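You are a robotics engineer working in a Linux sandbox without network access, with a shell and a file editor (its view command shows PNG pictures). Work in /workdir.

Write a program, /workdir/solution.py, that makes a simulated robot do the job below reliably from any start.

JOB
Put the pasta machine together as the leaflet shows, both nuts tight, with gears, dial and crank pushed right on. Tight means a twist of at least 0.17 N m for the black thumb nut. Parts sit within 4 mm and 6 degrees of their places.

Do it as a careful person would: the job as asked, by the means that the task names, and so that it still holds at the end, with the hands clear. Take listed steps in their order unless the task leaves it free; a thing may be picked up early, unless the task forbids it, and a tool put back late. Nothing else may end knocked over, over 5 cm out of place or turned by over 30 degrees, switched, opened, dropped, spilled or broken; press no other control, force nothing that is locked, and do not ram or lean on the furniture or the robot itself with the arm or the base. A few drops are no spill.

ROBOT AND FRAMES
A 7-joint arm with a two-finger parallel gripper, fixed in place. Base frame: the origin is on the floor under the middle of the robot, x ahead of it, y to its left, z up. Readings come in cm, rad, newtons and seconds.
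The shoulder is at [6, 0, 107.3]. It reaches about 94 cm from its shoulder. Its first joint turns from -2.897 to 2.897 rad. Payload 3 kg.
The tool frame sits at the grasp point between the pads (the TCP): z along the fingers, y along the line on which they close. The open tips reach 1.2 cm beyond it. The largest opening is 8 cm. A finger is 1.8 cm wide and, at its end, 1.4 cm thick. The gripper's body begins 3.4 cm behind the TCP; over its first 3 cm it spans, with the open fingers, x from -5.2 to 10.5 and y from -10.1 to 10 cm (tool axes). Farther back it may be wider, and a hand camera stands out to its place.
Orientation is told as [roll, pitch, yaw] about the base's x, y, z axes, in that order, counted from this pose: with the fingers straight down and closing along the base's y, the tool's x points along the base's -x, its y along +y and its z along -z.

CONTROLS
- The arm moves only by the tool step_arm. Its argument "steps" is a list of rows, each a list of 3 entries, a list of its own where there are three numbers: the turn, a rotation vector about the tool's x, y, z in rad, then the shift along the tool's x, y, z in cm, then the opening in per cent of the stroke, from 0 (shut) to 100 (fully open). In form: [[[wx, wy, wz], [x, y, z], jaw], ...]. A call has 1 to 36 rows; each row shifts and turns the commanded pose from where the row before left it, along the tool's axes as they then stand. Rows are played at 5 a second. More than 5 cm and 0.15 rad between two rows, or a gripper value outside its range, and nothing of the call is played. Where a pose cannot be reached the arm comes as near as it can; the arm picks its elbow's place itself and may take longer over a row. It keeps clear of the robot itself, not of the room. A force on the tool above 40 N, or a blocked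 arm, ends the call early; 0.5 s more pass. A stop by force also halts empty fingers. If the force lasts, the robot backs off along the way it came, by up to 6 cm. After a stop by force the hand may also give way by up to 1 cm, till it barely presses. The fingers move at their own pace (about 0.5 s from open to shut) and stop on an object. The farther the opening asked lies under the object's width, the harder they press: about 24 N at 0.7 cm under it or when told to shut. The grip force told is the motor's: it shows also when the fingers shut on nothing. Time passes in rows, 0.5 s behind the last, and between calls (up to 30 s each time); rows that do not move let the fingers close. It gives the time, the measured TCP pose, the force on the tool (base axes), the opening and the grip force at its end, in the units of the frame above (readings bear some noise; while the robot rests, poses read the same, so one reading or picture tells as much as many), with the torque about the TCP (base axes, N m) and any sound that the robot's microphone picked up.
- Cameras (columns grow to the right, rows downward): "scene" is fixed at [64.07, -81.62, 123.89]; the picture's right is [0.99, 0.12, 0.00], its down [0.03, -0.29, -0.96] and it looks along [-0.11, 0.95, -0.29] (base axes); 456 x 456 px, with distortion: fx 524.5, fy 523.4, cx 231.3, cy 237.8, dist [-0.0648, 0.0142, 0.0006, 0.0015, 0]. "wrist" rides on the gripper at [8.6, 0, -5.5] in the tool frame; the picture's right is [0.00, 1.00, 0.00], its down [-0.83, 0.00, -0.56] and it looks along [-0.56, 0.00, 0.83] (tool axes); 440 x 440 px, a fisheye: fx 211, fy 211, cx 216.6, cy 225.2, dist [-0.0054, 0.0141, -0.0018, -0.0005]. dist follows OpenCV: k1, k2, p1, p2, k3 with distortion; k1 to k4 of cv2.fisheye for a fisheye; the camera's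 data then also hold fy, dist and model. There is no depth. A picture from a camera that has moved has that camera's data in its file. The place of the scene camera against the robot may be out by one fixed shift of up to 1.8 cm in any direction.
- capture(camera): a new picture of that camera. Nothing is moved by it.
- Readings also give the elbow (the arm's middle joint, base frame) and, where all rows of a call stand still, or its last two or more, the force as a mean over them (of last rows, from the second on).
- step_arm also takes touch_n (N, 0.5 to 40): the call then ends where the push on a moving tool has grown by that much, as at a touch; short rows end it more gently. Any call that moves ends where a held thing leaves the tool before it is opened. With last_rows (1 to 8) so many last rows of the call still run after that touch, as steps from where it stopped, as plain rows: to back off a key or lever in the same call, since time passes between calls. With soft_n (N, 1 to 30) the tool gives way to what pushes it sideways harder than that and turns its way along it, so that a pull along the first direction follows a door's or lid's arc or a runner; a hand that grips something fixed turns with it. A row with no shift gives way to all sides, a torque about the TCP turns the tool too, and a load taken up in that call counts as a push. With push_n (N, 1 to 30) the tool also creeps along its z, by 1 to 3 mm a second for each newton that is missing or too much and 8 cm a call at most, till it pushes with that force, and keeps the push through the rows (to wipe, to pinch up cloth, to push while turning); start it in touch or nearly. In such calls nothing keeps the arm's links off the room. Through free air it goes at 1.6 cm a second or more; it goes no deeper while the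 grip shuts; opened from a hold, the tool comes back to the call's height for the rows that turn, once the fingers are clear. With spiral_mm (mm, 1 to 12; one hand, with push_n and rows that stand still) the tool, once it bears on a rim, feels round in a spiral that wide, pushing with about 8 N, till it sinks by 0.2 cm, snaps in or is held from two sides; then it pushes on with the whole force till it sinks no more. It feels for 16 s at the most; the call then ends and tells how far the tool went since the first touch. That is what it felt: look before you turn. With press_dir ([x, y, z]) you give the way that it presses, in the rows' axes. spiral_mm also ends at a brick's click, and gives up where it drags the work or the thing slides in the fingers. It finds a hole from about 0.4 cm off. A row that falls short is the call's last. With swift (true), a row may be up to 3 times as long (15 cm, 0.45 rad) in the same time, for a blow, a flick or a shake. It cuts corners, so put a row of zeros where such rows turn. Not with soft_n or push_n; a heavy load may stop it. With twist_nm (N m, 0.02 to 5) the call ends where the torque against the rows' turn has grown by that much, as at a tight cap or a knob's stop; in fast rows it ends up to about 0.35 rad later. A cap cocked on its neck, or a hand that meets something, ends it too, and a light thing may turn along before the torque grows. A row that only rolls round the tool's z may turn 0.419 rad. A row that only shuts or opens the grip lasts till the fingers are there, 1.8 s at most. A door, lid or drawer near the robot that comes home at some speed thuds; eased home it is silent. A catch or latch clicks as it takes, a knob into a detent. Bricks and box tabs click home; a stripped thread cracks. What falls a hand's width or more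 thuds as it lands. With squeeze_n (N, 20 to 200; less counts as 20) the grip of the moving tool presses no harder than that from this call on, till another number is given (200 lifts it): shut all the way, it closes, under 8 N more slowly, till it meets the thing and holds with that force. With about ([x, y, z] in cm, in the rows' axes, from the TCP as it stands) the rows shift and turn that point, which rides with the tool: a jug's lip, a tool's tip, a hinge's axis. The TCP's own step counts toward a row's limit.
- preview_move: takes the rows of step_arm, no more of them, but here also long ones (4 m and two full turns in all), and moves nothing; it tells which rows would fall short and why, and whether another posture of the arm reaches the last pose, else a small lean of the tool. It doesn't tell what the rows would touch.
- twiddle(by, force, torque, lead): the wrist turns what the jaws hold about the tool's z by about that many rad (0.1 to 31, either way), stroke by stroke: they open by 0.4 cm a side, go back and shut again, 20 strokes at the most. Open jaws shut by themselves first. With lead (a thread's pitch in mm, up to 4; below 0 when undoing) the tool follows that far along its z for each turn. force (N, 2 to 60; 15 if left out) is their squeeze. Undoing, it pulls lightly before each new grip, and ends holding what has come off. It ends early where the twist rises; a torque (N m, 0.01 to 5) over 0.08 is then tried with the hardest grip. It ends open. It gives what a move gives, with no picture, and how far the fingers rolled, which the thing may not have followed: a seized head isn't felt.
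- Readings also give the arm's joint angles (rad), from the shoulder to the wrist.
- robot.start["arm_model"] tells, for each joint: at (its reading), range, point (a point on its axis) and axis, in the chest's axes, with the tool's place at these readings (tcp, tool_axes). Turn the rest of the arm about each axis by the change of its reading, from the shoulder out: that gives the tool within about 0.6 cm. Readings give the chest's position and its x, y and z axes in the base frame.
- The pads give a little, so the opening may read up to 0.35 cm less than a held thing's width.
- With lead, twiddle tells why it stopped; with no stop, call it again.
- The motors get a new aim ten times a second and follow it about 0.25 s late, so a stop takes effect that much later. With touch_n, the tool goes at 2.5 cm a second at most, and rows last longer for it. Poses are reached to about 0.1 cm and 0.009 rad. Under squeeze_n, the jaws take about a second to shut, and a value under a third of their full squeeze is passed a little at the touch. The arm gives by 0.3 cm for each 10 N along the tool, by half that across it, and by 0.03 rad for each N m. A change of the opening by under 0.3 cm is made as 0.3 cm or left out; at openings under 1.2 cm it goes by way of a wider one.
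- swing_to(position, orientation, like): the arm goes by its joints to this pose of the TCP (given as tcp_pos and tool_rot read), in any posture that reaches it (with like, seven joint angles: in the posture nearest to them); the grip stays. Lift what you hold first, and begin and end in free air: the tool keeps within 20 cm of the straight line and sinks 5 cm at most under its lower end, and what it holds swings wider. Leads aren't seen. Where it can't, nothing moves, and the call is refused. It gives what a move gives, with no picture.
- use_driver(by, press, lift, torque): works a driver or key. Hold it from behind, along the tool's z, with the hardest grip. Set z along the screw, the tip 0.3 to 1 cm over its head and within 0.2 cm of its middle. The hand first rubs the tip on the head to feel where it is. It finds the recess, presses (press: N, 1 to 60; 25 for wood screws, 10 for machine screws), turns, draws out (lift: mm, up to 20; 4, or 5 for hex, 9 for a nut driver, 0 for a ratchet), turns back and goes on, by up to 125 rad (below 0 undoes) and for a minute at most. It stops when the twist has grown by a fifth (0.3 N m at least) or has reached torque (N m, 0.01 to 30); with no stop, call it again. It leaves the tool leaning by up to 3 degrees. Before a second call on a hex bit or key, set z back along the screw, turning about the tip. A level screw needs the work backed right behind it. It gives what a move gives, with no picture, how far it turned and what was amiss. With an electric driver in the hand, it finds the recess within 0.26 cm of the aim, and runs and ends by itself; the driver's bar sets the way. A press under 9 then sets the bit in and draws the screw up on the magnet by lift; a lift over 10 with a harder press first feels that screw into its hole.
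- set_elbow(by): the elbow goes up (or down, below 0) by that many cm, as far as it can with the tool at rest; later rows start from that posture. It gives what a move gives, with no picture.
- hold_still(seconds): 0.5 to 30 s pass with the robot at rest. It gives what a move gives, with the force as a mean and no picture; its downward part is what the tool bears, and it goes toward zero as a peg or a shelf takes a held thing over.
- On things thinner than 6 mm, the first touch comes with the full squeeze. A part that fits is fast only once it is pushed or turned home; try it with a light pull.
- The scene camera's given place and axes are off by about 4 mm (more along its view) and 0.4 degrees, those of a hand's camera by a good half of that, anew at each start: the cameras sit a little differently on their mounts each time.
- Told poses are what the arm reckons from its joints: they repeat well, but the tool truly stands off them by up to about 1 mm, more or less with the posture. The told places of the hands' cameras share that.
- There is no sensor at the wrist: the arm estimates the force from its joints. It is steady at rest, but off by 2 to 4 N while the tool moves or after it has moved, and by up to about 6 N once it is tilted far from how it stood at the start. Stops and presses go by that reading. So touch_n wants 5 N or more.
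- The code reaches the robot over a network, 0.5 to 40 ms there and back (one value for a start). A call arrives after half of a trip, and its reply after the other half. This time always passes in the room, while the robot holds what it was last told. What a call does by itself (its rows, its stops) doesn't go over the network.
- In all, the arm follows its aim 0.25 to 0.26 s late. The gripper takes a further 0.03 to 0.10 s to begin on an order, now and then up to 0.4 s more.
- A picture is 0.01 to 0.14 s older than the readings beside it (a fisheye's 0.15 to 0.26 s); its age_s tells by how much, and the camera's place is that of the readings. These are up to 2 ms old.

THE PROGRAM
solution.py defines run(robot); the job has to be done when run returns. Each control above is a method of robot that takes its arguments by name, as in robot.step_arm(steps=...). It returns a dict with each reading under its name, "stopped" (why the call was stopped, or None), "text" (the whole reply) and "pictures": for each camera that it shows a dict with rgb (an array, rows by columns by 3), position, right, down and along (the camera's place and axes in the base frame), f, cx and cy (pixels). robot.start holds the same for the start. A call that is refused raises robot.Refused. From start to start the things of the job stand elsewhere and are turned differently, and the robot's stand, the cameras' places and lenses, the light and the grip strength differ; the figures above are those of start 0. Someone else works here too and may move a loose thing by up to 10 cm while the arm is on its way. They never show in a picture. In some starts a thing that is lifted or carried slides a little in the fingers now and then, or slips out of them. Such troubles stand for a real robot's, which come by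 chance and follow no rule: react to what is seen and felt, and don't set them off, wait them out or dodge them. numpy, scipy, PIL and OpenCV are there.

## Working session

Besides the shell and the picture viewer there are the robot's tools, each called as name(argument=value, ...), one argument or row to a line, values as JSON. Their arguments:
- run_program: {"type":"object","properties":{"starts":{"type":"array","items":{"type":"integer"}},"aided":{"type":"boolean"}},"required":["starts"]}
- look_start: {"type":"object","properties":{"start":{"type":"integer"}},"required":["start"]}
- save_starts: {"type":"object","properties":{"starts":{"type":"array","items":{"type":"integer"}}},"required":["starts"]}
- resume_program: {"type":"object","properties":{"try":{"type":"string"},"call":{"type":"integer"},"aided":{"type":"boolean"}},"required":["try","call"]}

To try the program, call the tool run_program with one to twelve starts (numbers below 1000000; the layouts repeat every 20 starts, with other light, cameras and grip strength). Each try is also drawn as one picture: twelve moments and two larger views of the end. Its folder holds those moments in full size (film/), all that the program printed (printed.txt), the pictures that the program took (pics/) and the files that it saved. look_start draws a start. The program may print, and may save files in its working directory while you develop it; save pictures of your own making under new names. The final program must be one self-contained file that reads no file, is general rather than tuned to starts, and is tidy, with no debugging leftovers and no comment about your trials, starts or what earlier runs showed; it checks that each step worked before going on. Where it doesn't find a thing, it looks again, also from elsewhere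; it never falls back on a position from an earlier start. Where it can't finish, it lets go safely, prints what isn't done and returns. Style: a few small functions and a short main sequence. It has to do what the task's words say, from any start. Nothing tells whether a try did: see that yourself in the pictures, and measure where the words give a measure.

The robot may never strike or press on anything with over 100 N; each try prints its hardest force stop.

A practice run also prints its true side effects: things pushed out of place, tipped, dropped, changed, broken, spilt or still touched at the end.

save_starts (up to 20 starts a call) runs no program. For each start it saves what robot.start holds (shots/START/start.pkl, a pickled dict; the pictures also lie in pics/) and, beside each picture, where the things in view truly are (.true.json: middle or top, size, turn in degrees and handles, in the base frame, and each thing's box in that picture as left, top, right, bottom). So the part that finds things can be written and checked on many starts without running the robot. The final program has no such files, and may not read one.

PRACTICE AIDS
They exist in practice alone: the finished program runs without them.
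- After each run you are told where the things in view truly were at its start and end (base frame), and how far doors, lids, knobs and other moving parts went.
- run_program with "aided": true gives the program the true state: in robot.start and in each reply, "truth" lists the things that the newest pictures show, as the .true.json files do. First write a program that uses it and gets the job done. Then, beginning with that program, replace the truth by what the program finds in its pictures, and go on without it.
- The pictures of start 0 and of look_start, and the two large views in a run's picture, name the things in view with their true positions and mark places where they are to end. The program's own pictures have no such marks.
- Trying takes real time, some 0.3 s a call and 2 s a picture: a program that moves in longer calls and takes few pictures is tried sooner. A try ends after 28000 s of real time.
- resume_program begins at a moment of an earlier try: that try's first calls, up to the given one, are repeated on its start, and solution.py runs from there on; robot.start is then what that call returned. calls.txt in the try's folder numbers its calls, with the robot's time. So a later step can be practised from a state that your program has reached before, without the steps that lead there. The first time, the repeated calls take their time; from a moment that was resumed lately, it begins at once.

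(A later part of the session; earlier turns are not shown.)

run_program(
  starts=[603,604,605,608,609,613,615,618,601,610,614,616],
)

```text
start 603: the program ran to its end; ended at 2128 s after 734 calls; force stops 0; side effects: none; picture: runs/039_start603/film.png
truly, at the start (base frame, cm): pasta machine frame middle [51.8, 31.6, 80.6], turned -45.0 degrees; lower bearing middle [27.2, 49.9, 76.5], turned -37.0 degrees; upper bearing middle [12.2, 56.2, 76.5], turned -24.0 degrees; roller wiper middle [36.1, 65.1, 76.4], turned -37.0 degrees; pasta roller middle [80.7, 16.0, 76.9], turned -141.0 degrees; brass gear middle [62.3, 11.3, 76.9], turned 124.0 degrees; lower bearing middle [31.6, 46.6, 76.5], turned -37.0 degrees; upper bearing middle [33.4, 57.4, 76.5], turned -43.0 degrees; roller wiper middle [39.2, 69.1, 76.4], turned -37.0 degrees; pasta roller middle [85.4, 19.7, 76.9], turned -141.0 degrees; brass gear middle [65.9, 6.5, 76.9], turned 124.0 degrees; thickness dial middle [20.4, 53.1, 77.2], turned 146.0 degrees; pasta crank middle [24.5, 61.9, 76.9], turned -127.0 degrees; roller cover middle [72.7, 12.5, 76.4], turned -53.0 degrees; feed hopper middle [70.4, 40.7, 77.2], turned -45.0 degrees; flour catcher middle [58.7, 52.3, 76.6], turned -45.0 degrees
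truly, at the end (base frame, cm): pasta machine frame middle [51.7, 31.6, 80.6], turned -46.0 degrees; lower bearing middle [57.2, 26.0, 80.7], turned -46.0 degrees; upper bearing middle [57.2, 25.9, 83.2], turned -46.0 degrees; pasta roller middle [50.8, 30.5, 81.9], turned 44.0 degrees; lower bearing middle [46.3, 37.2, 80.7], turned 133.0 degrees; upper bearing middle [46.3, 37.2, 83.2], turned 133.0 degrees; pasta roller middle [52.8, 32.5, 81.9], turned -136.0 degrees; thickness dial middle [45.8, 39.8, 81.9], turned 44.0 degrees; pasta crank middle [42.2, 39.5, 79.4], turned 159.0 degrees; roller cover middle [51.7, 31.6, 84.8], turned -46.0 degrees; feed hopper middle [51.7, 31.6, 86.2], turned -47.0 degrees; flour catcher middle [51.5, 31.3, 77.0], turned -46.0 degrees; black thumb nut middle [54.1, 23.1, 85.8], turned -32.0 degrees; black thumb nut middle [49.2, 40.0, 85.8], turned -10.0 degrees; first pasta machine board middle [30.0, 60.3, 75.5], turned -37.0 degrees; third pasta machine board middle [64.0, 47.0, 74.9], turned -45.0 degrees
Setback: the roller is not seated
Setback: the part has slipped out of the fingers
Setback: the part has slipped out of the fingers
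Setback: the part has slipped out of the fingers
Setback: the gear is not in the fingers
Setback: the gear is not in the fingers
Setback: the gear is not in the fingers
Setback: the gear is not in the fingers
The pasta machine is put together.

start 604: the program ran to its end; ended at 1614 s after 541 calls; force stops 0; side effects: none; picture: runs/039_start604/film.png
truly, at the start (base frame, cm): pasta machine frame middle [47.3, 33.7, 80.6], turned -44.0 degrees; lower bearing middle [25.1, 53.4, 76.5], turned 157.0 degrees; upper bearing middle [23.1, 71.0, 76.5], turned -69.0 degrees; roller wiper middle [31.4, 61.7, 76.4], turned -49.0 degrees; pasta roller middle [71.8, 17.3, 76.9], turned -133.0 degrees; brass gear middle [54.2, 10.2, 76.9], turned 132.0 degrees; lower bearing middle [23.1, 44.6, 76.5], turned -49.0 degrees; upper bearing middle [32.3, 50.8, 76.5], turned 111.0 degrees; roller wiper middle [35.2, 65.0, 76.4], turned -49.0 degrees; pasta roller middle [76.0, 21.6, 76.9], turned -133.0 degrees; brass gear middle [58.4, 5.9, 76.9], turned 131.0 degrees; thickness dial middle [13.5, 53.3, 77.2], turned 132.0 degrees; pasta crank middle [19.3, 61.0, 76.9], turned -139.0 degrees; roller cover middle [64.3, 12.7, 76.4], turned -45.0 degrees; feed hopper middle [63.3, 40.7, 77.2], turned -45.0 degrees; flour catcher middle [51.6, 52.3, 76.6], turned -45.0 degrees
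truly, at the end (base frame, cm): pasta machine frame middle [47.3, 33.7, 80.6], turned -44.0 degrees; lower bearing middle [53.0, 28.2, 80.7], turned 136.0 degrees; upper bearing middle [53.0, 28.2, 83.2], turned 136.0 degrees; pasta roller middle [46.4, 32.6, 81.9], turned 46.0 degrees; brass gear middle [55.2, 27.9, 81.9], turned -134.0 degrees; lower bearing middle [41.7, 39.1, 80.7], turned 136.0 degrees; upper bearing middle [41.7, 39.1, 83.2], turned -44.0 degrees; pasta roller middle [48.3, 34.6, 81.9], turned -134.0 degrees; brass gear middle [53.4, 26.0, 81.9], turned 46.0 degrees; thickness dial middle [41.0, 41.5, 81.9], turned 47.0 degrees; pasta crank middle [37.4, 41.2, 79.4], turned 134.0 degrees; roller cover middle [47.3, 33.6, 84.8], turned -44.0 degrees; feed hopper middle [47.3, 33.7, 86.2], turned -44.0 degrees; flour catcher middle [47.1, 33.4, 77.0], turned -44.0 degrees; black thumb nut middle [50.1, 25.3, 85.8], turned -16.0 degrees; black thumb nut middle [44.5, 42.0, 85.8], turned -133.0 degrees
The pasta machine is put together.

start 605: the program ran to its end; ended at 2323 s after 795 calls; force stops 1, the hardest at 40 N; side effects: none; picture: runs/039_start605/film.png
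truly, at the start (base frame, cm): pasta machine frame middle [48.5, 34.2, 80.6], turned -63.0 degrees; lower bearing middle [13.7, 55.1, 76.5], turned -108.0 degrees; upper bearing middle [22.6, 66.7, 76.5], turned -117.0 degrees; roller wiper middle [34.4, 61.4, 76.4], turned -40.0 degrees; pasta roller middle [78.8, 17.3, 76.9], turned -133.0 degrees; brass gear middle [61.2, 10.2, 76.9], turned 132.0 degrees; lower bearing middle [27.6, 40.7, 76.5], turned 173.0 degrees; upper bearing middle [32.0, 59.4, 76.5], turned -116.0 degrees; roller wiper middle [37.6, 65.2, 76.4], turned -40.0 degrees; pasta roller middle [83.1, 21.6, 76.9], turned -133.0 degrees; brass gear middle [65.5, 5.9, 76.9], turned 132.0 degrees; thickness dial middle [18.2, 50.1, 77.2], turned 138.0 degrees; pasta crank middle [22.6, 58.7, 76.9], turned -130.0 degrees; roller cover middle [71.4, 12.7, 76.4], turned -45.0 degrees; feed hopper middle [75.4, 39.4, 77.2], turned 137.0 degrees; flour catcher middle [58.7, 52.3, 76.6], turned -45.0 degrees
truly, at the end (base frame, cm): pasta machine frame middle [48.3, 34.3, 80.6], turned -64.0 degrees; lower bearing middle [51.9, 27.3, 80.7], turned 116.0 degrees; upper bearing middle [51.8, 27.3, 83.2], turned 117.0 degrees; roller wiper middle [46.8, 33.5, 79.4], turned -64.0 degrees; pasta roller middle [47.2, 33.6, 81.9], turned 27.0 degrees; brass gear middle [61.2, 10.2, 76.9], turned 135.0 degrees; lower bearing middle [44.9, 41.3, 80.7], turned -63.0 degrees; upper bearing middle [44.9, 41.3, 83.2], turned -63.0 degrees; pasta roller middle [49.7, 34.9, 81.9], turned -154.0 degrees; brass gear middle [65.4, 5.9, 76.9], turned 131.0 degrees; thickness dial middle [18.2, 50.1, 77.2], turned 133.0 degrees; pasta crank middle [22.6, 58.7, 76.9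], turned -130.0 degrees; roller cover middle [48.4, 34.3, 84.8], turned -63.0 degrees; feed hopper middle [73.1, 38.7, 77.2], turned 136.0 degrees; flour catcher middle [48.1, 34.1, 77.0], turned -64.0 degrees; black thumb nut middle [48.1, 25.4, 85.8], turned -95.0 degrees
Setback: the part has slipped out of the fingers
Setback: the wiper has moved
Setback: the wiper is not seated
Setback: the part has slipped out of the fingers
Setback: the hopper does not go in
Setback: the hopper does not go in
Setback: the hopper does not go in
Setback: the hopper does not go in
Setback: the hopper does not go in
Setback: the hopper does not go in
Setback: the frame is not in sight
Setback: the frame is not in sight
Not done: mounting the hopper, mounting the gear, mounting the gear, mounting the dial, mounting the crank, checking the hopper, checking the gear, checking the gear, checking the dial, checking the crank

start 608: the program ran to its end; ended at 1865 s after 621 calls; force stops 0; side effects: none; picture: runs/039_start608/film.png
truly, at the start (base frame, cm): pasta machine frame middle [45.7, 39.3, 80.6], turned -30.0 degrees; lower bearing middle [25.8, 78.9, 76.5], turned 113.0 degrees; upper bearing middle [27.1, 63.0, 76.5], turned -47.0 degrees; roller wiper middle [31.6, 69.9, 76.4], turned -47.0 degrees; pasta roller middle [74.2, 22.7, 76.9], turned -136.0 degrees; brass gear middle [56.3, 16.3, 76.9], turned 129.0 degrees; lower bearing middle [23.9, 52.5, 76.5], turned -47.0 degrees; upper bearing middle [10.3, 64.1, 76.5], turned 123.0 degrees; roller wiper middle [35.3, 73.3, 76.4], turned -47.0 degrees; pasta roller middle [78.7, 26.8, 76.9], turned -136.0 degrees; brass gear middle [60.4, 11.9, 76.9], turned 129.0 degrees; thickness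 dial middle [14.0, 61.0, 77.2], turned 133.0 degrees; pasta crank middle [19.6, 68.8, 76.9], turned -137.0 degrees; roller cover middle [66.6, 18.5, 76.4], turned -47.0 degrees; feed hopper middle [63.3, 47.7, 77.2], turned -45.0 degrees; flour catcher middle [51.6, 59.4, 76.6], turned -45.0 degrees
truly, at the end (base frame, cm): pasta machine frame middle [45.5, 39.2, 80.6], turned -30.0 degrees; lower bearing middle [52.2, 35.3, 80.7], turned -30.0 degrees; upper bearing middle [38.8, 43.2, 83.2], turned -31.0 degrees; pasta roller middle [44.9, 38.0, 81.9], turned -120.0 degrees; lower bearing middle [38.8, 43.2, 80.7], turned 149.0 degrees; upper bearing middle [52.2, 35.3, 83.2], turned -30.0 degrees; pasta roller middle [46.2, 40.3, 81.9], turned -121.0 degrees; thickness dial middle [37.6, 45.5, 82.0], turned 60.0 degrees; pasta crank middle [34.1, 44.2, 79.4], turned 121.0 degrees; roller cover middle [45.5, 39.2, 84.8], turned -30.0 degrees; feed hopper middle [45.4, 39.2, 86.2], turned -30.0 degrees; flour catcher middle [45.4, 39.0, 77.0], turned -30.0 degrees; black thumb nut middle [50.1, 31.8, 85.8], turned 11.0 degrees; black thumb nut middle [40.8, 46.7, 85.8], turned 3.0 degrees; first pasta machine board middle [24.8, 66.3, 75.5], turned -47.0 degrees; third pasta machine board middle [56.9, 54.1, 74.9], turned -45.0 degrees
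Setback: the part has slipped out of the fingers
Setback: the gear can't be gripped as it lies
The pasta machine is put together.

start 609: the program ran to its end; ended at 1653 s after 573 calls; force stops 0; side effects: none; picture: runs/039_start609/film.png
truly, at the start (base frame, cm): pasta machine frame middle [42.5, 48.1, 80.6], turned -44.0 degrees; lower bearing middle [14.7, 58.1, 76.5], turned -43.0 degrees; upper bearing middle [18.9, 53.5, 76.5], turned -23.0 degrees; roller wiper middle [25.3, 72.2, 76.4], turned -43.0 degrees; pasta roller middle [69.0, 28.0, 76.9], turned -133.0 degrees; brass gear middle [51.5, 20.6, 76.9], turned 132.0 degrees; lower bearing middle [1.9, 64.7, 76.5], turned -154.0 degrees; upper bearing middle [24.3, 64.8, 76.5], turned -26.0 degrees; roller wiper middle [28.7, 75.9, 76.4], turned -43.0 degrees; pasta roller middle [73.2, 32.3, 76.9], turned -133.0 degrees; brass gear middle [55.8, 16.4, 76.9], turned 132.0 degrees; thickness dial middle [8.3, 62.1, 77.2], turned 136.0 degrees; pasta crank middle [13.3, 70.3, 76.9], turned -133.0 degrees; roller cover middle [61.6, 23.3, 76.4], turned -44.0 degrees; feed hopper middle [63.2, 50.2, 77.2], turned -50.0 degrees; flour catcher middle [48.1, 62.9, 76.6], turned -45.0 degrees
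truly, at the end (base frame, cm): pasta machine frame middle [42.4, 48.0, 80.6], turned -44.0 degrees; lower bearing middle [36.9, 53.4, 80.7], turned 135.0 degrees; upper bearing middle [36.9, 53.4, 83.2], turned 135.0 degrees; pasta roller middle [41.6, 46.9, 81.9], turned -134.0 degrees; lower bearing middle [48.1, 42.5, 80.7], turned 136.0 degrees; upper bearing middle [48.1, 42.5, 83.2], turned -44.0 degrees; roller wiper middle [41.2, 46.7, 79.4], turned -44.0 degrees; pasta roller middle [43.4, 48.9, 81.9], turned -134.0 degrees; thickness dial middle [36.2, 55.9, 81.9], turned 46.0 degrees; pasta crank middle [32.7, 55.6, 79.4], turned 131.0 degrees; roller cover middle [42.5, 48.0, 84.8], turned -44.0 degrees; feed hopper middle [42.5, 48.1, 86.2], turned -44.0 degrees; flour catcher middle [42.3, 47.8, 77.0], turned -44.0 degrees; black thumb nut middle [45.2, 39.6, 85.8], turned -166.0 degrees; black thumb nut middle [39.7, 56.4, 85.8], turned -155.0 degrees; first pasta machine board middle [18.7, 68.2, 75.5], turned -44.0 degrees
Setback: the wiper is not seated
Setback: the upper bearing has moved
The pasta machine is put together.

start 613: the program ran to its end; ended at 1546 s after 526 calls; force stops 0; side effects: none; picture: runs/039_start613/film.png
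truly, at the start (base frame, cm): pasta machine frame middle [65.3, 5.9, 80.6], turned -92.0 degrees; lower bearing middle [54.5, 30.2, 76.5], turned -90.0 degrees; upper bearing middle [51.7, 25.6, 76.4], turned 97.0 degrees; roller wiper middle [75.1, 33.9, 76.4], turned -90.0 degrees; pasta roller middle [73.7, -30.8, 76.9], turned -180.0 degrees; brass gear middle [56.4, -23.0, 76.9], turned 85.0 degrees; lower bearing middle [66.9, 28.3, 76.5], turned 88.0 degrees; upper bearing middle [81.4, 44.0, 76.5], turned 88.0 degrees; roller wiper middle [80.1, 33.9, 76.4], turned -90.0 degrees; pasta roller middle [79.7, -31.0, 76.9], turned -180.0 degrees; brass gear middle [56.3, -29.0, 76.9], turned 85.0 degrees; thickness dial middle [56.1, 39.1, 77.2], turned 85.0 degrees; pasta crank middle [65.5, 41.2, 76.9], turned -180.0 degrees; roller cover middle [65.3, -28.6, 76.4], turned -91.0 degrees; feed hopper middle [83.5, -6.0, 77.2], turned -90.0 degrees; flour catcher middle [83.5, 10.5, 76.6], turned -90.0 degrees
truly, at the end (base frame, cm): pasta machine frame middle [65.2, 5.9, 80.6], turned -92.0 degrees; lower bearing middle [65.0, -2.0, 80.7], turned 88.0 degrees; upper bearing middle [65.5, 13.7, 83.2], turned 88.0 degrees; pasta roller middle [63.9, 5.8, 81.9], turned 178.0 degrees; lower bearing middle [65.5, 13.7, 80.7], turned 88.0 degrees; upper bearing middle [65.0, -2.0, 83.2], turned -92.0 degrees; roller wiper middle [63.5, 6.0, 79.4], turned -92.0 degrees; pasta roller middle [66.6, 5.8, 81.9], turned 178.0 degrees; thickness dial middle [67.0, 15.8, 81.9], turned -1.0 degrees; pasta crank middle [64.6, 18.2, 79.4], turned 152.0 degrees; roller cover middle [65.3, 6.0, 84.8], turned -92.0 degrees; feed hopper middle [65.2, 6.0, 86.2], turned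 -92.0 degrees; flour catcher middle [64.9, 5.9, 77.3], turned -92.0 degrees; black thumb nut middle [60.8, -1.8, 85.8], turned -79.0 degrees; black thumb nut middle [69.6, 13.5, 85.8], turned -137.0 degrees; first pasta machine board middle [67.6, 35.8, 75.5], turned -90.0 degrees
The pasta machine is put together.

start 615: the program ran to its end; ended at 1696 s after 577 calls; force stops 0; side effects: none; picture: runs/039_start615/film.png
truly, at the start (base frame, cm): pasta machine frame middle [33.3, 42.4, 80.6], turned -47.0 degrees; lower bearing middle [5.4, 54.1, 76.5], turned 91.0 degrees; upper bearing middle [10.5, 81.0, 76.5], turned 125.0 degrees; roller wiper middle [19.1, 72.1, 76.4], turned -45.0 degrees; pasta roller middle [63.8, 25.1, 76.9], turned -143.0 degrees; brass gear middle [45.2, 20.9, 76.9], turned 122.0 degrees; lower bearing middle [30.6, 66.4, 75.3], turned 5.0 degrees; upper bearing middle [13.7, 57.7, 76.5], turned -92.0 degrees; roller wiper middle [22.6, 75.7, 76.4], turned -45.0 degrees; pasta roller middle [68.6, 28.6, 76.9], turned -143.0 degrees; brass gear middle [48.7, 16.0, 76.9], turned 122.0 degrees; thickness dial middle [1.9, 62.5, 77.2], turned 133.0 degrees; pasta crank middle [7.1, 70.6, 76.9], turned -135.0 degrees; roller cover middle [55.7, 21.8, 76.4], turned -54.0 degrees; feed hopper middle [52.7, 51.3, 77.2], turned -45.0 degrees; flour catcher middle [41.0, 62.9, 76.6], turned -45.0 degrees
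truly, at the end (base frame, cm): pasta machine frame middle [33.1, 42.3, 80.6], turned -48.0 degrees; lower bearing middle [27.9, 48.0, 80.7], turned 132.0 degrees; upper bearing middle [38.4, 36.5, 83.2], turned -48.0 degrees; pasta roller middle [32.2, 41.2, 81.9], turned -138.0 degrees; lower bearing middle [38.4, 36.5, 80.7], turned -48.0 degrees; upper bearing middle [27.9, 48.0, 83.2], turned -48.0 degrees; roller wiper middle [31.8, 41.1, 79.4], turned -47.0 degrees; pasta roller middle [34.1, 43.1, 81.9], turned -137.0 degrees; thickness dial middle [27.3, 50.5, 81.9], turned 43.0 degrees; pasta crank middle [23.8, 50.4, 79.4], turned 95.0 degrees; roller cover middle [33.1, 42.3, 84.8], turned -48.0 degrees; feed hopper middle [33.2, 42.3, 86.2], turned -48.0 degrees; flour catcher middle [32.9, 42.0, 77.0], turned -48.0 degrees; black thumb nut middle [35.3, 33.7, 85.8], turned 154.0 degrees; black thumb nut middle [30.9, 50.8, 85.8], turned 84.0 degrees; first pasta machine board middle [12.3, 68.2, 75.5], turned -45.0 degrees
The pasta machine is put together.

start 618: the program ran to its end; ended at 1920 s after 666 calls; force stops 0; side effects: none; picture: runs/039_start618/film.png
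truly, at the start (base frame, cm): pasta machine frame middle [46.3, 34.8, 80.6], turned -42.0 degrees; lower bearing middle [20.2, 47.4, 76.5], turned 142.0 degrees; upper bearing middle [23.8, 74.7, 76.5], turned 73.0 degrees; roller wiper middle [33.2, 65.1, 76.4], turned -45.0 degrees; pasta roller middle [75.3, 20.9, 76.9], turned -133.0 degrees; brass gear middle [57.7, 13.7, 76.9], turned 132.0 degrees; lower bearing middle [24.8, 58.2, 76.5], turned -44.0 degrees; upper bearing middle [26.8, 51.8, 76.5], turned 44.0 degrees; roller wiper middle [36.8, 68.6, 76.4], turned -45.0 degrees; pasta roller middle [79.5, 25.1, 76.9], turned -133.0 degrees; brass gear middle [61.9, 9.5, 76.9], turned 132.0 degrees; thickness dial middle [16.0, 55.4, 77.2], turned 132.0 degrees; pasta crank middle [21.2, 63.5, 76.9], turned -135.0 degrees; roller cover middle [67.9, 16.3, 76.4], turned -45.0 degrees; feed hopper middle [66.8, 44.2, 77.2], turned -45.0 degrees; flour catcher middle [55.2, 55.9, 76.6], turned -45.0 degrees
truly, at the end (base frame, cm): pasta machine frame middle [46.1, 34.6, 80.6], turned -43.0 degrees; lower bearing middle [40.5, 39.9, 80.7], turned -44.0 degrees; upper bearing middle [51.9, 29.2, 83.2], turned 137.0 degrees; pasta roller middle [45.3, 33.5, 81.9], turned -133.0 degrees; lower bearing middle [51.9, 29.2, 80.7], turned -43.0 degrees; upper bearing middle [40.5, 39.9, 83.2], turned -44.0 degrees; roller wiper middle [44.9, 33.3, 79.4], turned -43.0 degrees; pasta roller middle [47.1, 35.5, 81.9], turned -133.0 degrees; thickness dial middle [39.8, 42.4, 81.9], turned 47.0 degrees; pasta crank middle [36.3, 42.1, 79.4], turned 171.0 degrees; roller cover middle [46.0, 34.6, 84.8], turned -43.0 degrees; feed hopper middle [46.0, 34.6, 86.2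], turned -43.0 degrees; flour catcher middle [46.0, 34.3, 77.0], turned -43.0 degrees; black thumb nut middle [49.0, 26.3, 85.8], turned -5.0 degrees; black thumb nut middle [43.2, 42.9, 85.8], turned 142.0 degrees; first pasta machine board middle [26.7, 61.3, 75.5], turned -45.0 degrees
Setback: the part has slipped out of the fingers
Setback: the upper bearing has moved
Setback: the upper bearing is not where it was
Setback: the thumb nut does not sit in the fingers as it should
The pasta machine is put together.

start 601: the program ran to its end; ended at 1728 s after 580 calls; force stops 0; side effects: none; picture: runs/039_start601/film.png
truly, at the start (base frame, cm): pasta machine frame middle [38.0, -26.2, 80.6], turned -147.0 degrees; lower bearing middle [70.9, -2.6, 76.5], turned -39.0 degrees; upper bearing middle [58.2, -8.7, 76.5], turned -131.0 degrees; roller wiper middle [65.6, -12.4, 76.4], turned -131.0 degrees; pasta roller middle [19.4, -54.4, 76.9], turned 138.0 degrees; brass gear middle [11.9, -37.0, 76.9], turned 43.0 degrees; lower bearing middle [59.2, 9.5, 76.5], turned 105.0 degrees; upper bearing middle [54.6, -12.8, 76.5], turned -131.0 degrees; roller wiper middle [69.4, -15.7, 76.4], turned -131.0 degrees; pasta roller middle [23.7, -58.6, 76.9], turned 138.0 degrees; brass gear middle [7.7, -41.3, 76.9], turned 43.0 degrees; thickness dial middle [54.8, 4.1, 77.2], turned 47.0 degrees; pasta crank middle [63.2, -0.5, 76.9], turned 139.0 degrees; roller cover middle [14.6, -47.1, 76.4], turned -134.0 degrees; feed hopper middle [44.2, -45.6, 77.2], turned -135.0 degrees; flour catcher middle [55.9, -33.9, 76.6], turned -135.0 degrees
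truly, at the end (base frame, cm): pasta machine frame middle [37.9, -26.1, 80.6], turned -148.0 degrees; lower bearing middle [44.5, -22.0, 80.7], turned 32.0 degrees; upper bearing middle [31.3, -30.3, 83.2], turned 32.0 degrees; pasta roller middle [37.0, -25.0, 81.9], turned -58.0 degrees; brass gear middle [30.6, -32.4, 81.9], turned 123.0 degrees; lower bearing middle [31.3, -30.3, 80.7], turned 32.0 degrees; upper bearing middle [44.5, -22.0, 83.2], turned 32.0 degrees; pasta roller middle [38.6, -27.3, 81.9], turned 123.0 degrees; brass gear middle [29.0, -30.1, 81.9], turned 122.0 degrees; thickness dial middle [47.0, -21.9, 81.9], turned -57.0 degrees; pasta crank middle [47.5, -18.4, 79.4], turned 35.0 degrees; roller cover middle [37.9, -26.2, 84.8], turned -148.0 degrees; feed hopper middle [38.0, -26.2, 86.2], turned -148.0 degrees; flour catcher middle [37.7, -25.9, 77.0], turned -148.0 degrees; black thumb nut middle [46.7, -25.4, 85.8], turned 143.0 degrees; black thumb nut middle [29.1, -26.8, 85.8], turned -94.0 degrees
The pasta machine is put together.

start 610: the program ran to its end; ended at 2120 s after 746 calls; force stops 0; side effects: none; picture: runs/039_start610/film.png
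truly, at the start (base frame, cm): pasta machine frame middle [40.9, 35.2, 80.6], turned -65.0 degrees; lower bearing middle [7.1, 49.5, 75.3], turned 127.0 degrees; upper bearing middle [22.3, 49.2, 76.5], turned -49.0 degrees; roller wiper middle [29.7, 61.5, 76.4], turned -45.0 degrees; pasta roller middle [73.5, 15.9, 76.9], turned -138.0 degrees; brass gear middle [55.4, 10.1, 76.9], turned 128.0 degrees; lower bearing middle [23.5, 73.0, 76.5], turned 132.0 degrees; upper bearing middle [31.8, 50.9, 76.5], turned 22.0 degrees; roller wiper middle [33.2, 65.1, 76.4], turned -45.0 degrees; pasta roller middle [78.1, 19.8, 76.9], turned -138.0 degrees; brass gear middle [59.4, 5.5, 76.9], turned 128.0 degrees; thickness dial middle [12.5, 51.9, 77.2], turned 132.0 degrees; pasta crank middle [17.7, 60.0, 76.9], turned -135.0 degrees; roller cover middle [65.8, 11.9, 76.4], turned -49.0 degrees; feed hopper middle [63.3, 40.7, 77.2], turned -45.0 degrees; flour catcher middle [51.6, 52.3, 76.6], turned -45.0 degrees
truly, at the end (base frame, cm): pasta machine frame middle [40.9, 35.1, 80.6], turned -65.0 degrees; lower bearing middle [44.3, 28.0, 80.7], turned -65.0 degrees; upper bearing middle [44.2, 28.0, 83.2], turned -65.0 degrees; pasta roller middle [39.7, 34.4, 81.9], turned -155.0 degrees; brass gear middle [46.2, 27.0, 81.9], turned -155.0 degrees; lower bearing middle [37.6, 42.1, 80.7], turned 115.0 degrees; upper bearing middle [37.6, 42.1, 83.2], turned -65.0 degrees; pasta roller middle [42.1, 35.6, 81.9], turned -155.0 degrees; brass gear middle [43.8, 25.8, 81.9], turned 25.0 degrees; thickness dial middle [37.8, 44.7, 81.9], turned 26.0 degrees; pasta crank middle [34.3, 45.6, 79.4], turned 65.0 degrees; roller cover middle [40.9, 35.1, 84.8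], turned -65.0 degrees; feed hopper middle [40.9, 35.2, 86.2], turned -65.0 degrees; flour catcher middle [40.7, 34.9, 77.0], turned -65.0 degrees; black thumb nut middle [41.3, 43.9, 85.8], turned -47.0 degrees; black thumb nut middle [40.5, 26.3, 85.8], turned -106.0 degrees
Setback: the flour catcher is not seated
Setback: the flour catcher can't be gripped as it lies
Setback: the part has slipped out of the fingers
The pasta machine is put together.

start 614: the program ran to its end; ended at 1634 s after 553 calls; force stops 0; side effects: none; picture: runs/039_start614/film.png
truly, at the start (base frame, cm): pasta machine frame middle [44.0, -0.5, 80.6], turned -101.0 degrees; lower bearing middle [31.5, 27.5, 76.4], turned 86.0 degrees; upper bearing middle [48.5, 25.7, 76.5], turned -90.0 degrees; roller wiper middle [54.7, 26.7, 76.4], turned -91.0 degrees; pasta roller middle [56.6, -37.1, 76.9], turned 177.0 degrees; brass gear middle [39.8, -28.2, 76.9], turned 82.0 degrees; lower bearing middle [31.6, 17.6, 76.5], turned 132.0 degrees; upper bearing middle [46.6, 19.3, 76.5], turned -91.0 degrees; roller wiper middle [59.7, 26.6, 76.4], turned -91.0 degrees; pasta roller middle [62.6, -37.6, 76.9], turned 177.0 degrees; brass gear middle [39.3, -34.2, 76.9], turned 81.0 degrees; thickness dial middle [35.8, 32.3, 77.2], turned 84.0 degrees; pasta crank middle [45.2, 34.2, 76.9], turned 179.0 degrees; roller cover middle [48.3, -34.4, 76.4], turned -95.0 degrees; feed hopper middle [66.3, -13.0, 77.2], turned 88.0 degrees; flour catcher middle [63.5, 5.5, 76.6], turned -90.0 degrees
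truly, at the end (base frame, cm): pasta machine frame middle [43.8, -0.8, 80.6], turned -101.0 degrees; lower bearing middle [42.3, -8.6, 80.7], turned 79.0 degrees; upper bearing middle [45.4, 6.8, 83.2], turned 79.0 degrees; roller wiper middle [45.6, -1.2, 79.4], turned -101.0 degrees; pasta roller middle [42.5, -0.7, 81.9], turned 168.0 degrees; lower bearing middle [45.4, 6.8, 80.7], turned -101.0 degrees; upper bearing middle [42.3, -8.5, 83.2], turned -101.0 degrees; roller wiper middle [42.1, -0.5, 79.4], turned -101.0 degrees; pasta roller middle [45.1, -1.2, 81.9], turned 169.0 degrees; thickness dial middle [47.1, 8.7, 81.9], turned -11.0 degrees; pasta crank middle [45.1, 11.4, 79.4], turned 140.0 degrees; roller cover middle [43.9, -0.9, 84.8], turned -101.0 degrees; feed hopper middle [43.9, -0.9, 86.2], turned 79.0 degrees; flour catcher middle [43.6, -0.8, 77.0], turned -101.0 degrees; black thumb nut middle [38.3, -7.7, 85.8], turned 53.0 degrees; black thumb nut middle [49.4, 6.0, 85.8], turned 155.0 degrees
The pasta machine is put together.

start 616: the program ran to its end; ended at 1580 s after 535 calls; force stops 0; side effects: none; picture: runs/039_start616/film.png
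truly, at the start (base frame, cm): pasta machine frame middle [52.9, 29.5, 80.6], turned -50.0 degrees; lower bearing middle [11.0, 52.7, 76.5], turned 131.0 degrees; upper bearing middle [26.4, 46.8, 76.5], turned -20.0 degrees; roller wiper middle [31.4, 58.9, 76.4], turned -43.0 degrees; pasta roller middle [75.3, 13.8, 76.9], turned -134.0 degrees; brass gear middle [57.7, 6.6, 76.9], turned 132.0 degrees; lower bearing middle [33.1, 60.5, 76.5], turned 47.0 degrees; upper bearing middle [43.6, 58.1, 76.5], turned 133.0 degrees; roller wiper middle [34.8, 62.6, 76.4], turned -43.0 degrees; pasta roller middle [79.5, 18.0, 76.9], turned -133.0 degrees; brass gear middle [61.9, 2.4, 76.9], turned 132.0 degrees; thickness dial middle [14.5, 48.7, 77.2], turned 134.0 degrees; pasta crank middle [19.4, 57.0, 76.9], turned -133.0 degrees; roller cover middle [67.9, 9.2, 76.4], turned -45.0 degrees; feed hopper middle [66.8, 37.1, 77.2], turned -45.0 degrees; flour catcher middle [55.2, 48.8, 76.6], turned -45.0 degrees
truly, at the end (base frame, cm): pasta machine frame middle [52.7, 29.5, 80.6], turned -49.0 degrees; lower bearing middle [57.8, 23.5, 80.7], turned -49.0 degrees; upper bearing middle [57.8, 23.5, 83.2], turned -49.0 degrees; pasta roller middle [51.8, 28.5, 81.9], turned 40.0 degrees; lower bearing middle [47.6, 35.4, 80.7], turned 130.0 degrees; upper bearing middle [47.6, 35.4, 83.2], turned -50.0 degrees; roller wiper middle [51.3, 28.3, 79.4], turned -49.0 degrees; pasta roller middle [53.7, 30.3, 81.9], turned -140.0 degrees; thickness dial middle [47.2, 37.9, 81.9], turned 41.0 degrees; pasta crank middle [43.9, 38.1, 79.4], turned -173.0 degrees; roller cover middle [52.8, 29.5, 84.8], turned -49.0 degrees; feed hopper middle [52.7, 29.5, 86.2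], turned -49.0 degrees; flour catcher middle [52.5, 29.3, 77.0], turned -49.0 degrees; black thumb nut middle [54.6, 20.9, 85.8], turned -16.0 degrees; black thumb nut middle [50.7, 38.1, 85.8], turned -104.0 degrees; third pasta machine board middle [60.5, 43.5, 74.9], turned -45.0 degrees
The pasta machine is put together.
```

```bash
cd /workdir; ls runs/039_start605 runs/039_start605/film; ls runs/039_start605/pics | wc -l; cat runs/039_start605/printed.txt; tail -150 runs/039_start605/calls.txt | cut -c1-200 | head -60
```

```text
runs/039_start605:
calls.txt
film
film.png
pics
printed.txt
solution.py

runs/039_start605/film:
00_0s.png
01_72s.png
02_145s.png
03_251s.png
04_358s.png
05_507s.png
06_702s.png
07_965s.png
08_1466s.png
09_1718s.png
10_2026s.png
11_2323s.png
444
Setback: the part has slipped out of the fingers
Setback: the wiper has moved
Setback: the wiper is not seated
Setback: the part has slipped out of the fingers
Setback: the hopper does not go in
Setback: the hopper does not go in
Setback: the hopper does not go in
Setback: the hopper does not go in
Setback: the hopper does not go in
Setback: the hopper does not go in
Setback: the frame is not in sight
Setback: the frame is not in sight
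Not done: mounting the hopper, mounting the gear, mounting the gear, mounting the dial, mounting the crank, checking the hopper, checking the gear, checking the gear, checking the dial, checking the crank
646 1924.6 s step_arm
647 1926.2 s step_arm
648 1927.7 s step_arm
649 1927.7 s capture
650 1929.9 s step_arm
651 1929.9 s capture
652 1931.5 s step_arm
653 1932.8 s step_arm
654 1949.9 s step_arm
655 1951.3 s step_arm
656 1952.9 s step_arm
657 1953.0 s capture
658 1955.1 s step_arm
659 1955.2 s capture
660 1956.9 s step_arm
661 1958.3 s step_arm
662 1975.5 s step_arm
663 1976.9 s step_arm
664 1978.5 s step_arm
665 1983.0 s step_arm
666 1984.8 s step_arm
667 1984.8 s capture
668 1986.4 s step_arm
669 1989.3 s step_arm
670 1990.8 s step_arm
671 1993.3 s step_arm
672 1994.9 s step_arm
673 1997.4 s step_arm
674 2003.2 s step_arm
675 2003.2 s capture
676 2005.6 s step_arm
677 2005.6 s capture
678 2008.4 s step_arm
679 2008.4 s capture
680 2010.4 s step_arm
681 2010.4 s capture
682 2018.7 s step_arm
683 2022.8 s step_arm
684 2022.8 s capture
685 2024.9 s step_arm
686 2026.3 s step_arm
687 2028.0 s step_arm
688 2030.2 s step_arm
689 2034.6 s step_arm
690 2036.3 s step_arm
691 2036.3 s capture
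692 2038.5 s step_arm
693 2038.5 s capture
694 2040.0 s step_arm
695 2041.1 s step_arm
696 2056.2 s step_arm
697 2057.6 s step_arm
698 2059.1 s step_arm
699 2059.1 s capture
700 2061.2 s step_arm
701 2061.2 s capture
702 2062.8 s step_arm
703 2064.1 s step_arm
704 2081.2 s step_arm
705 2082.7 s step_arm
```

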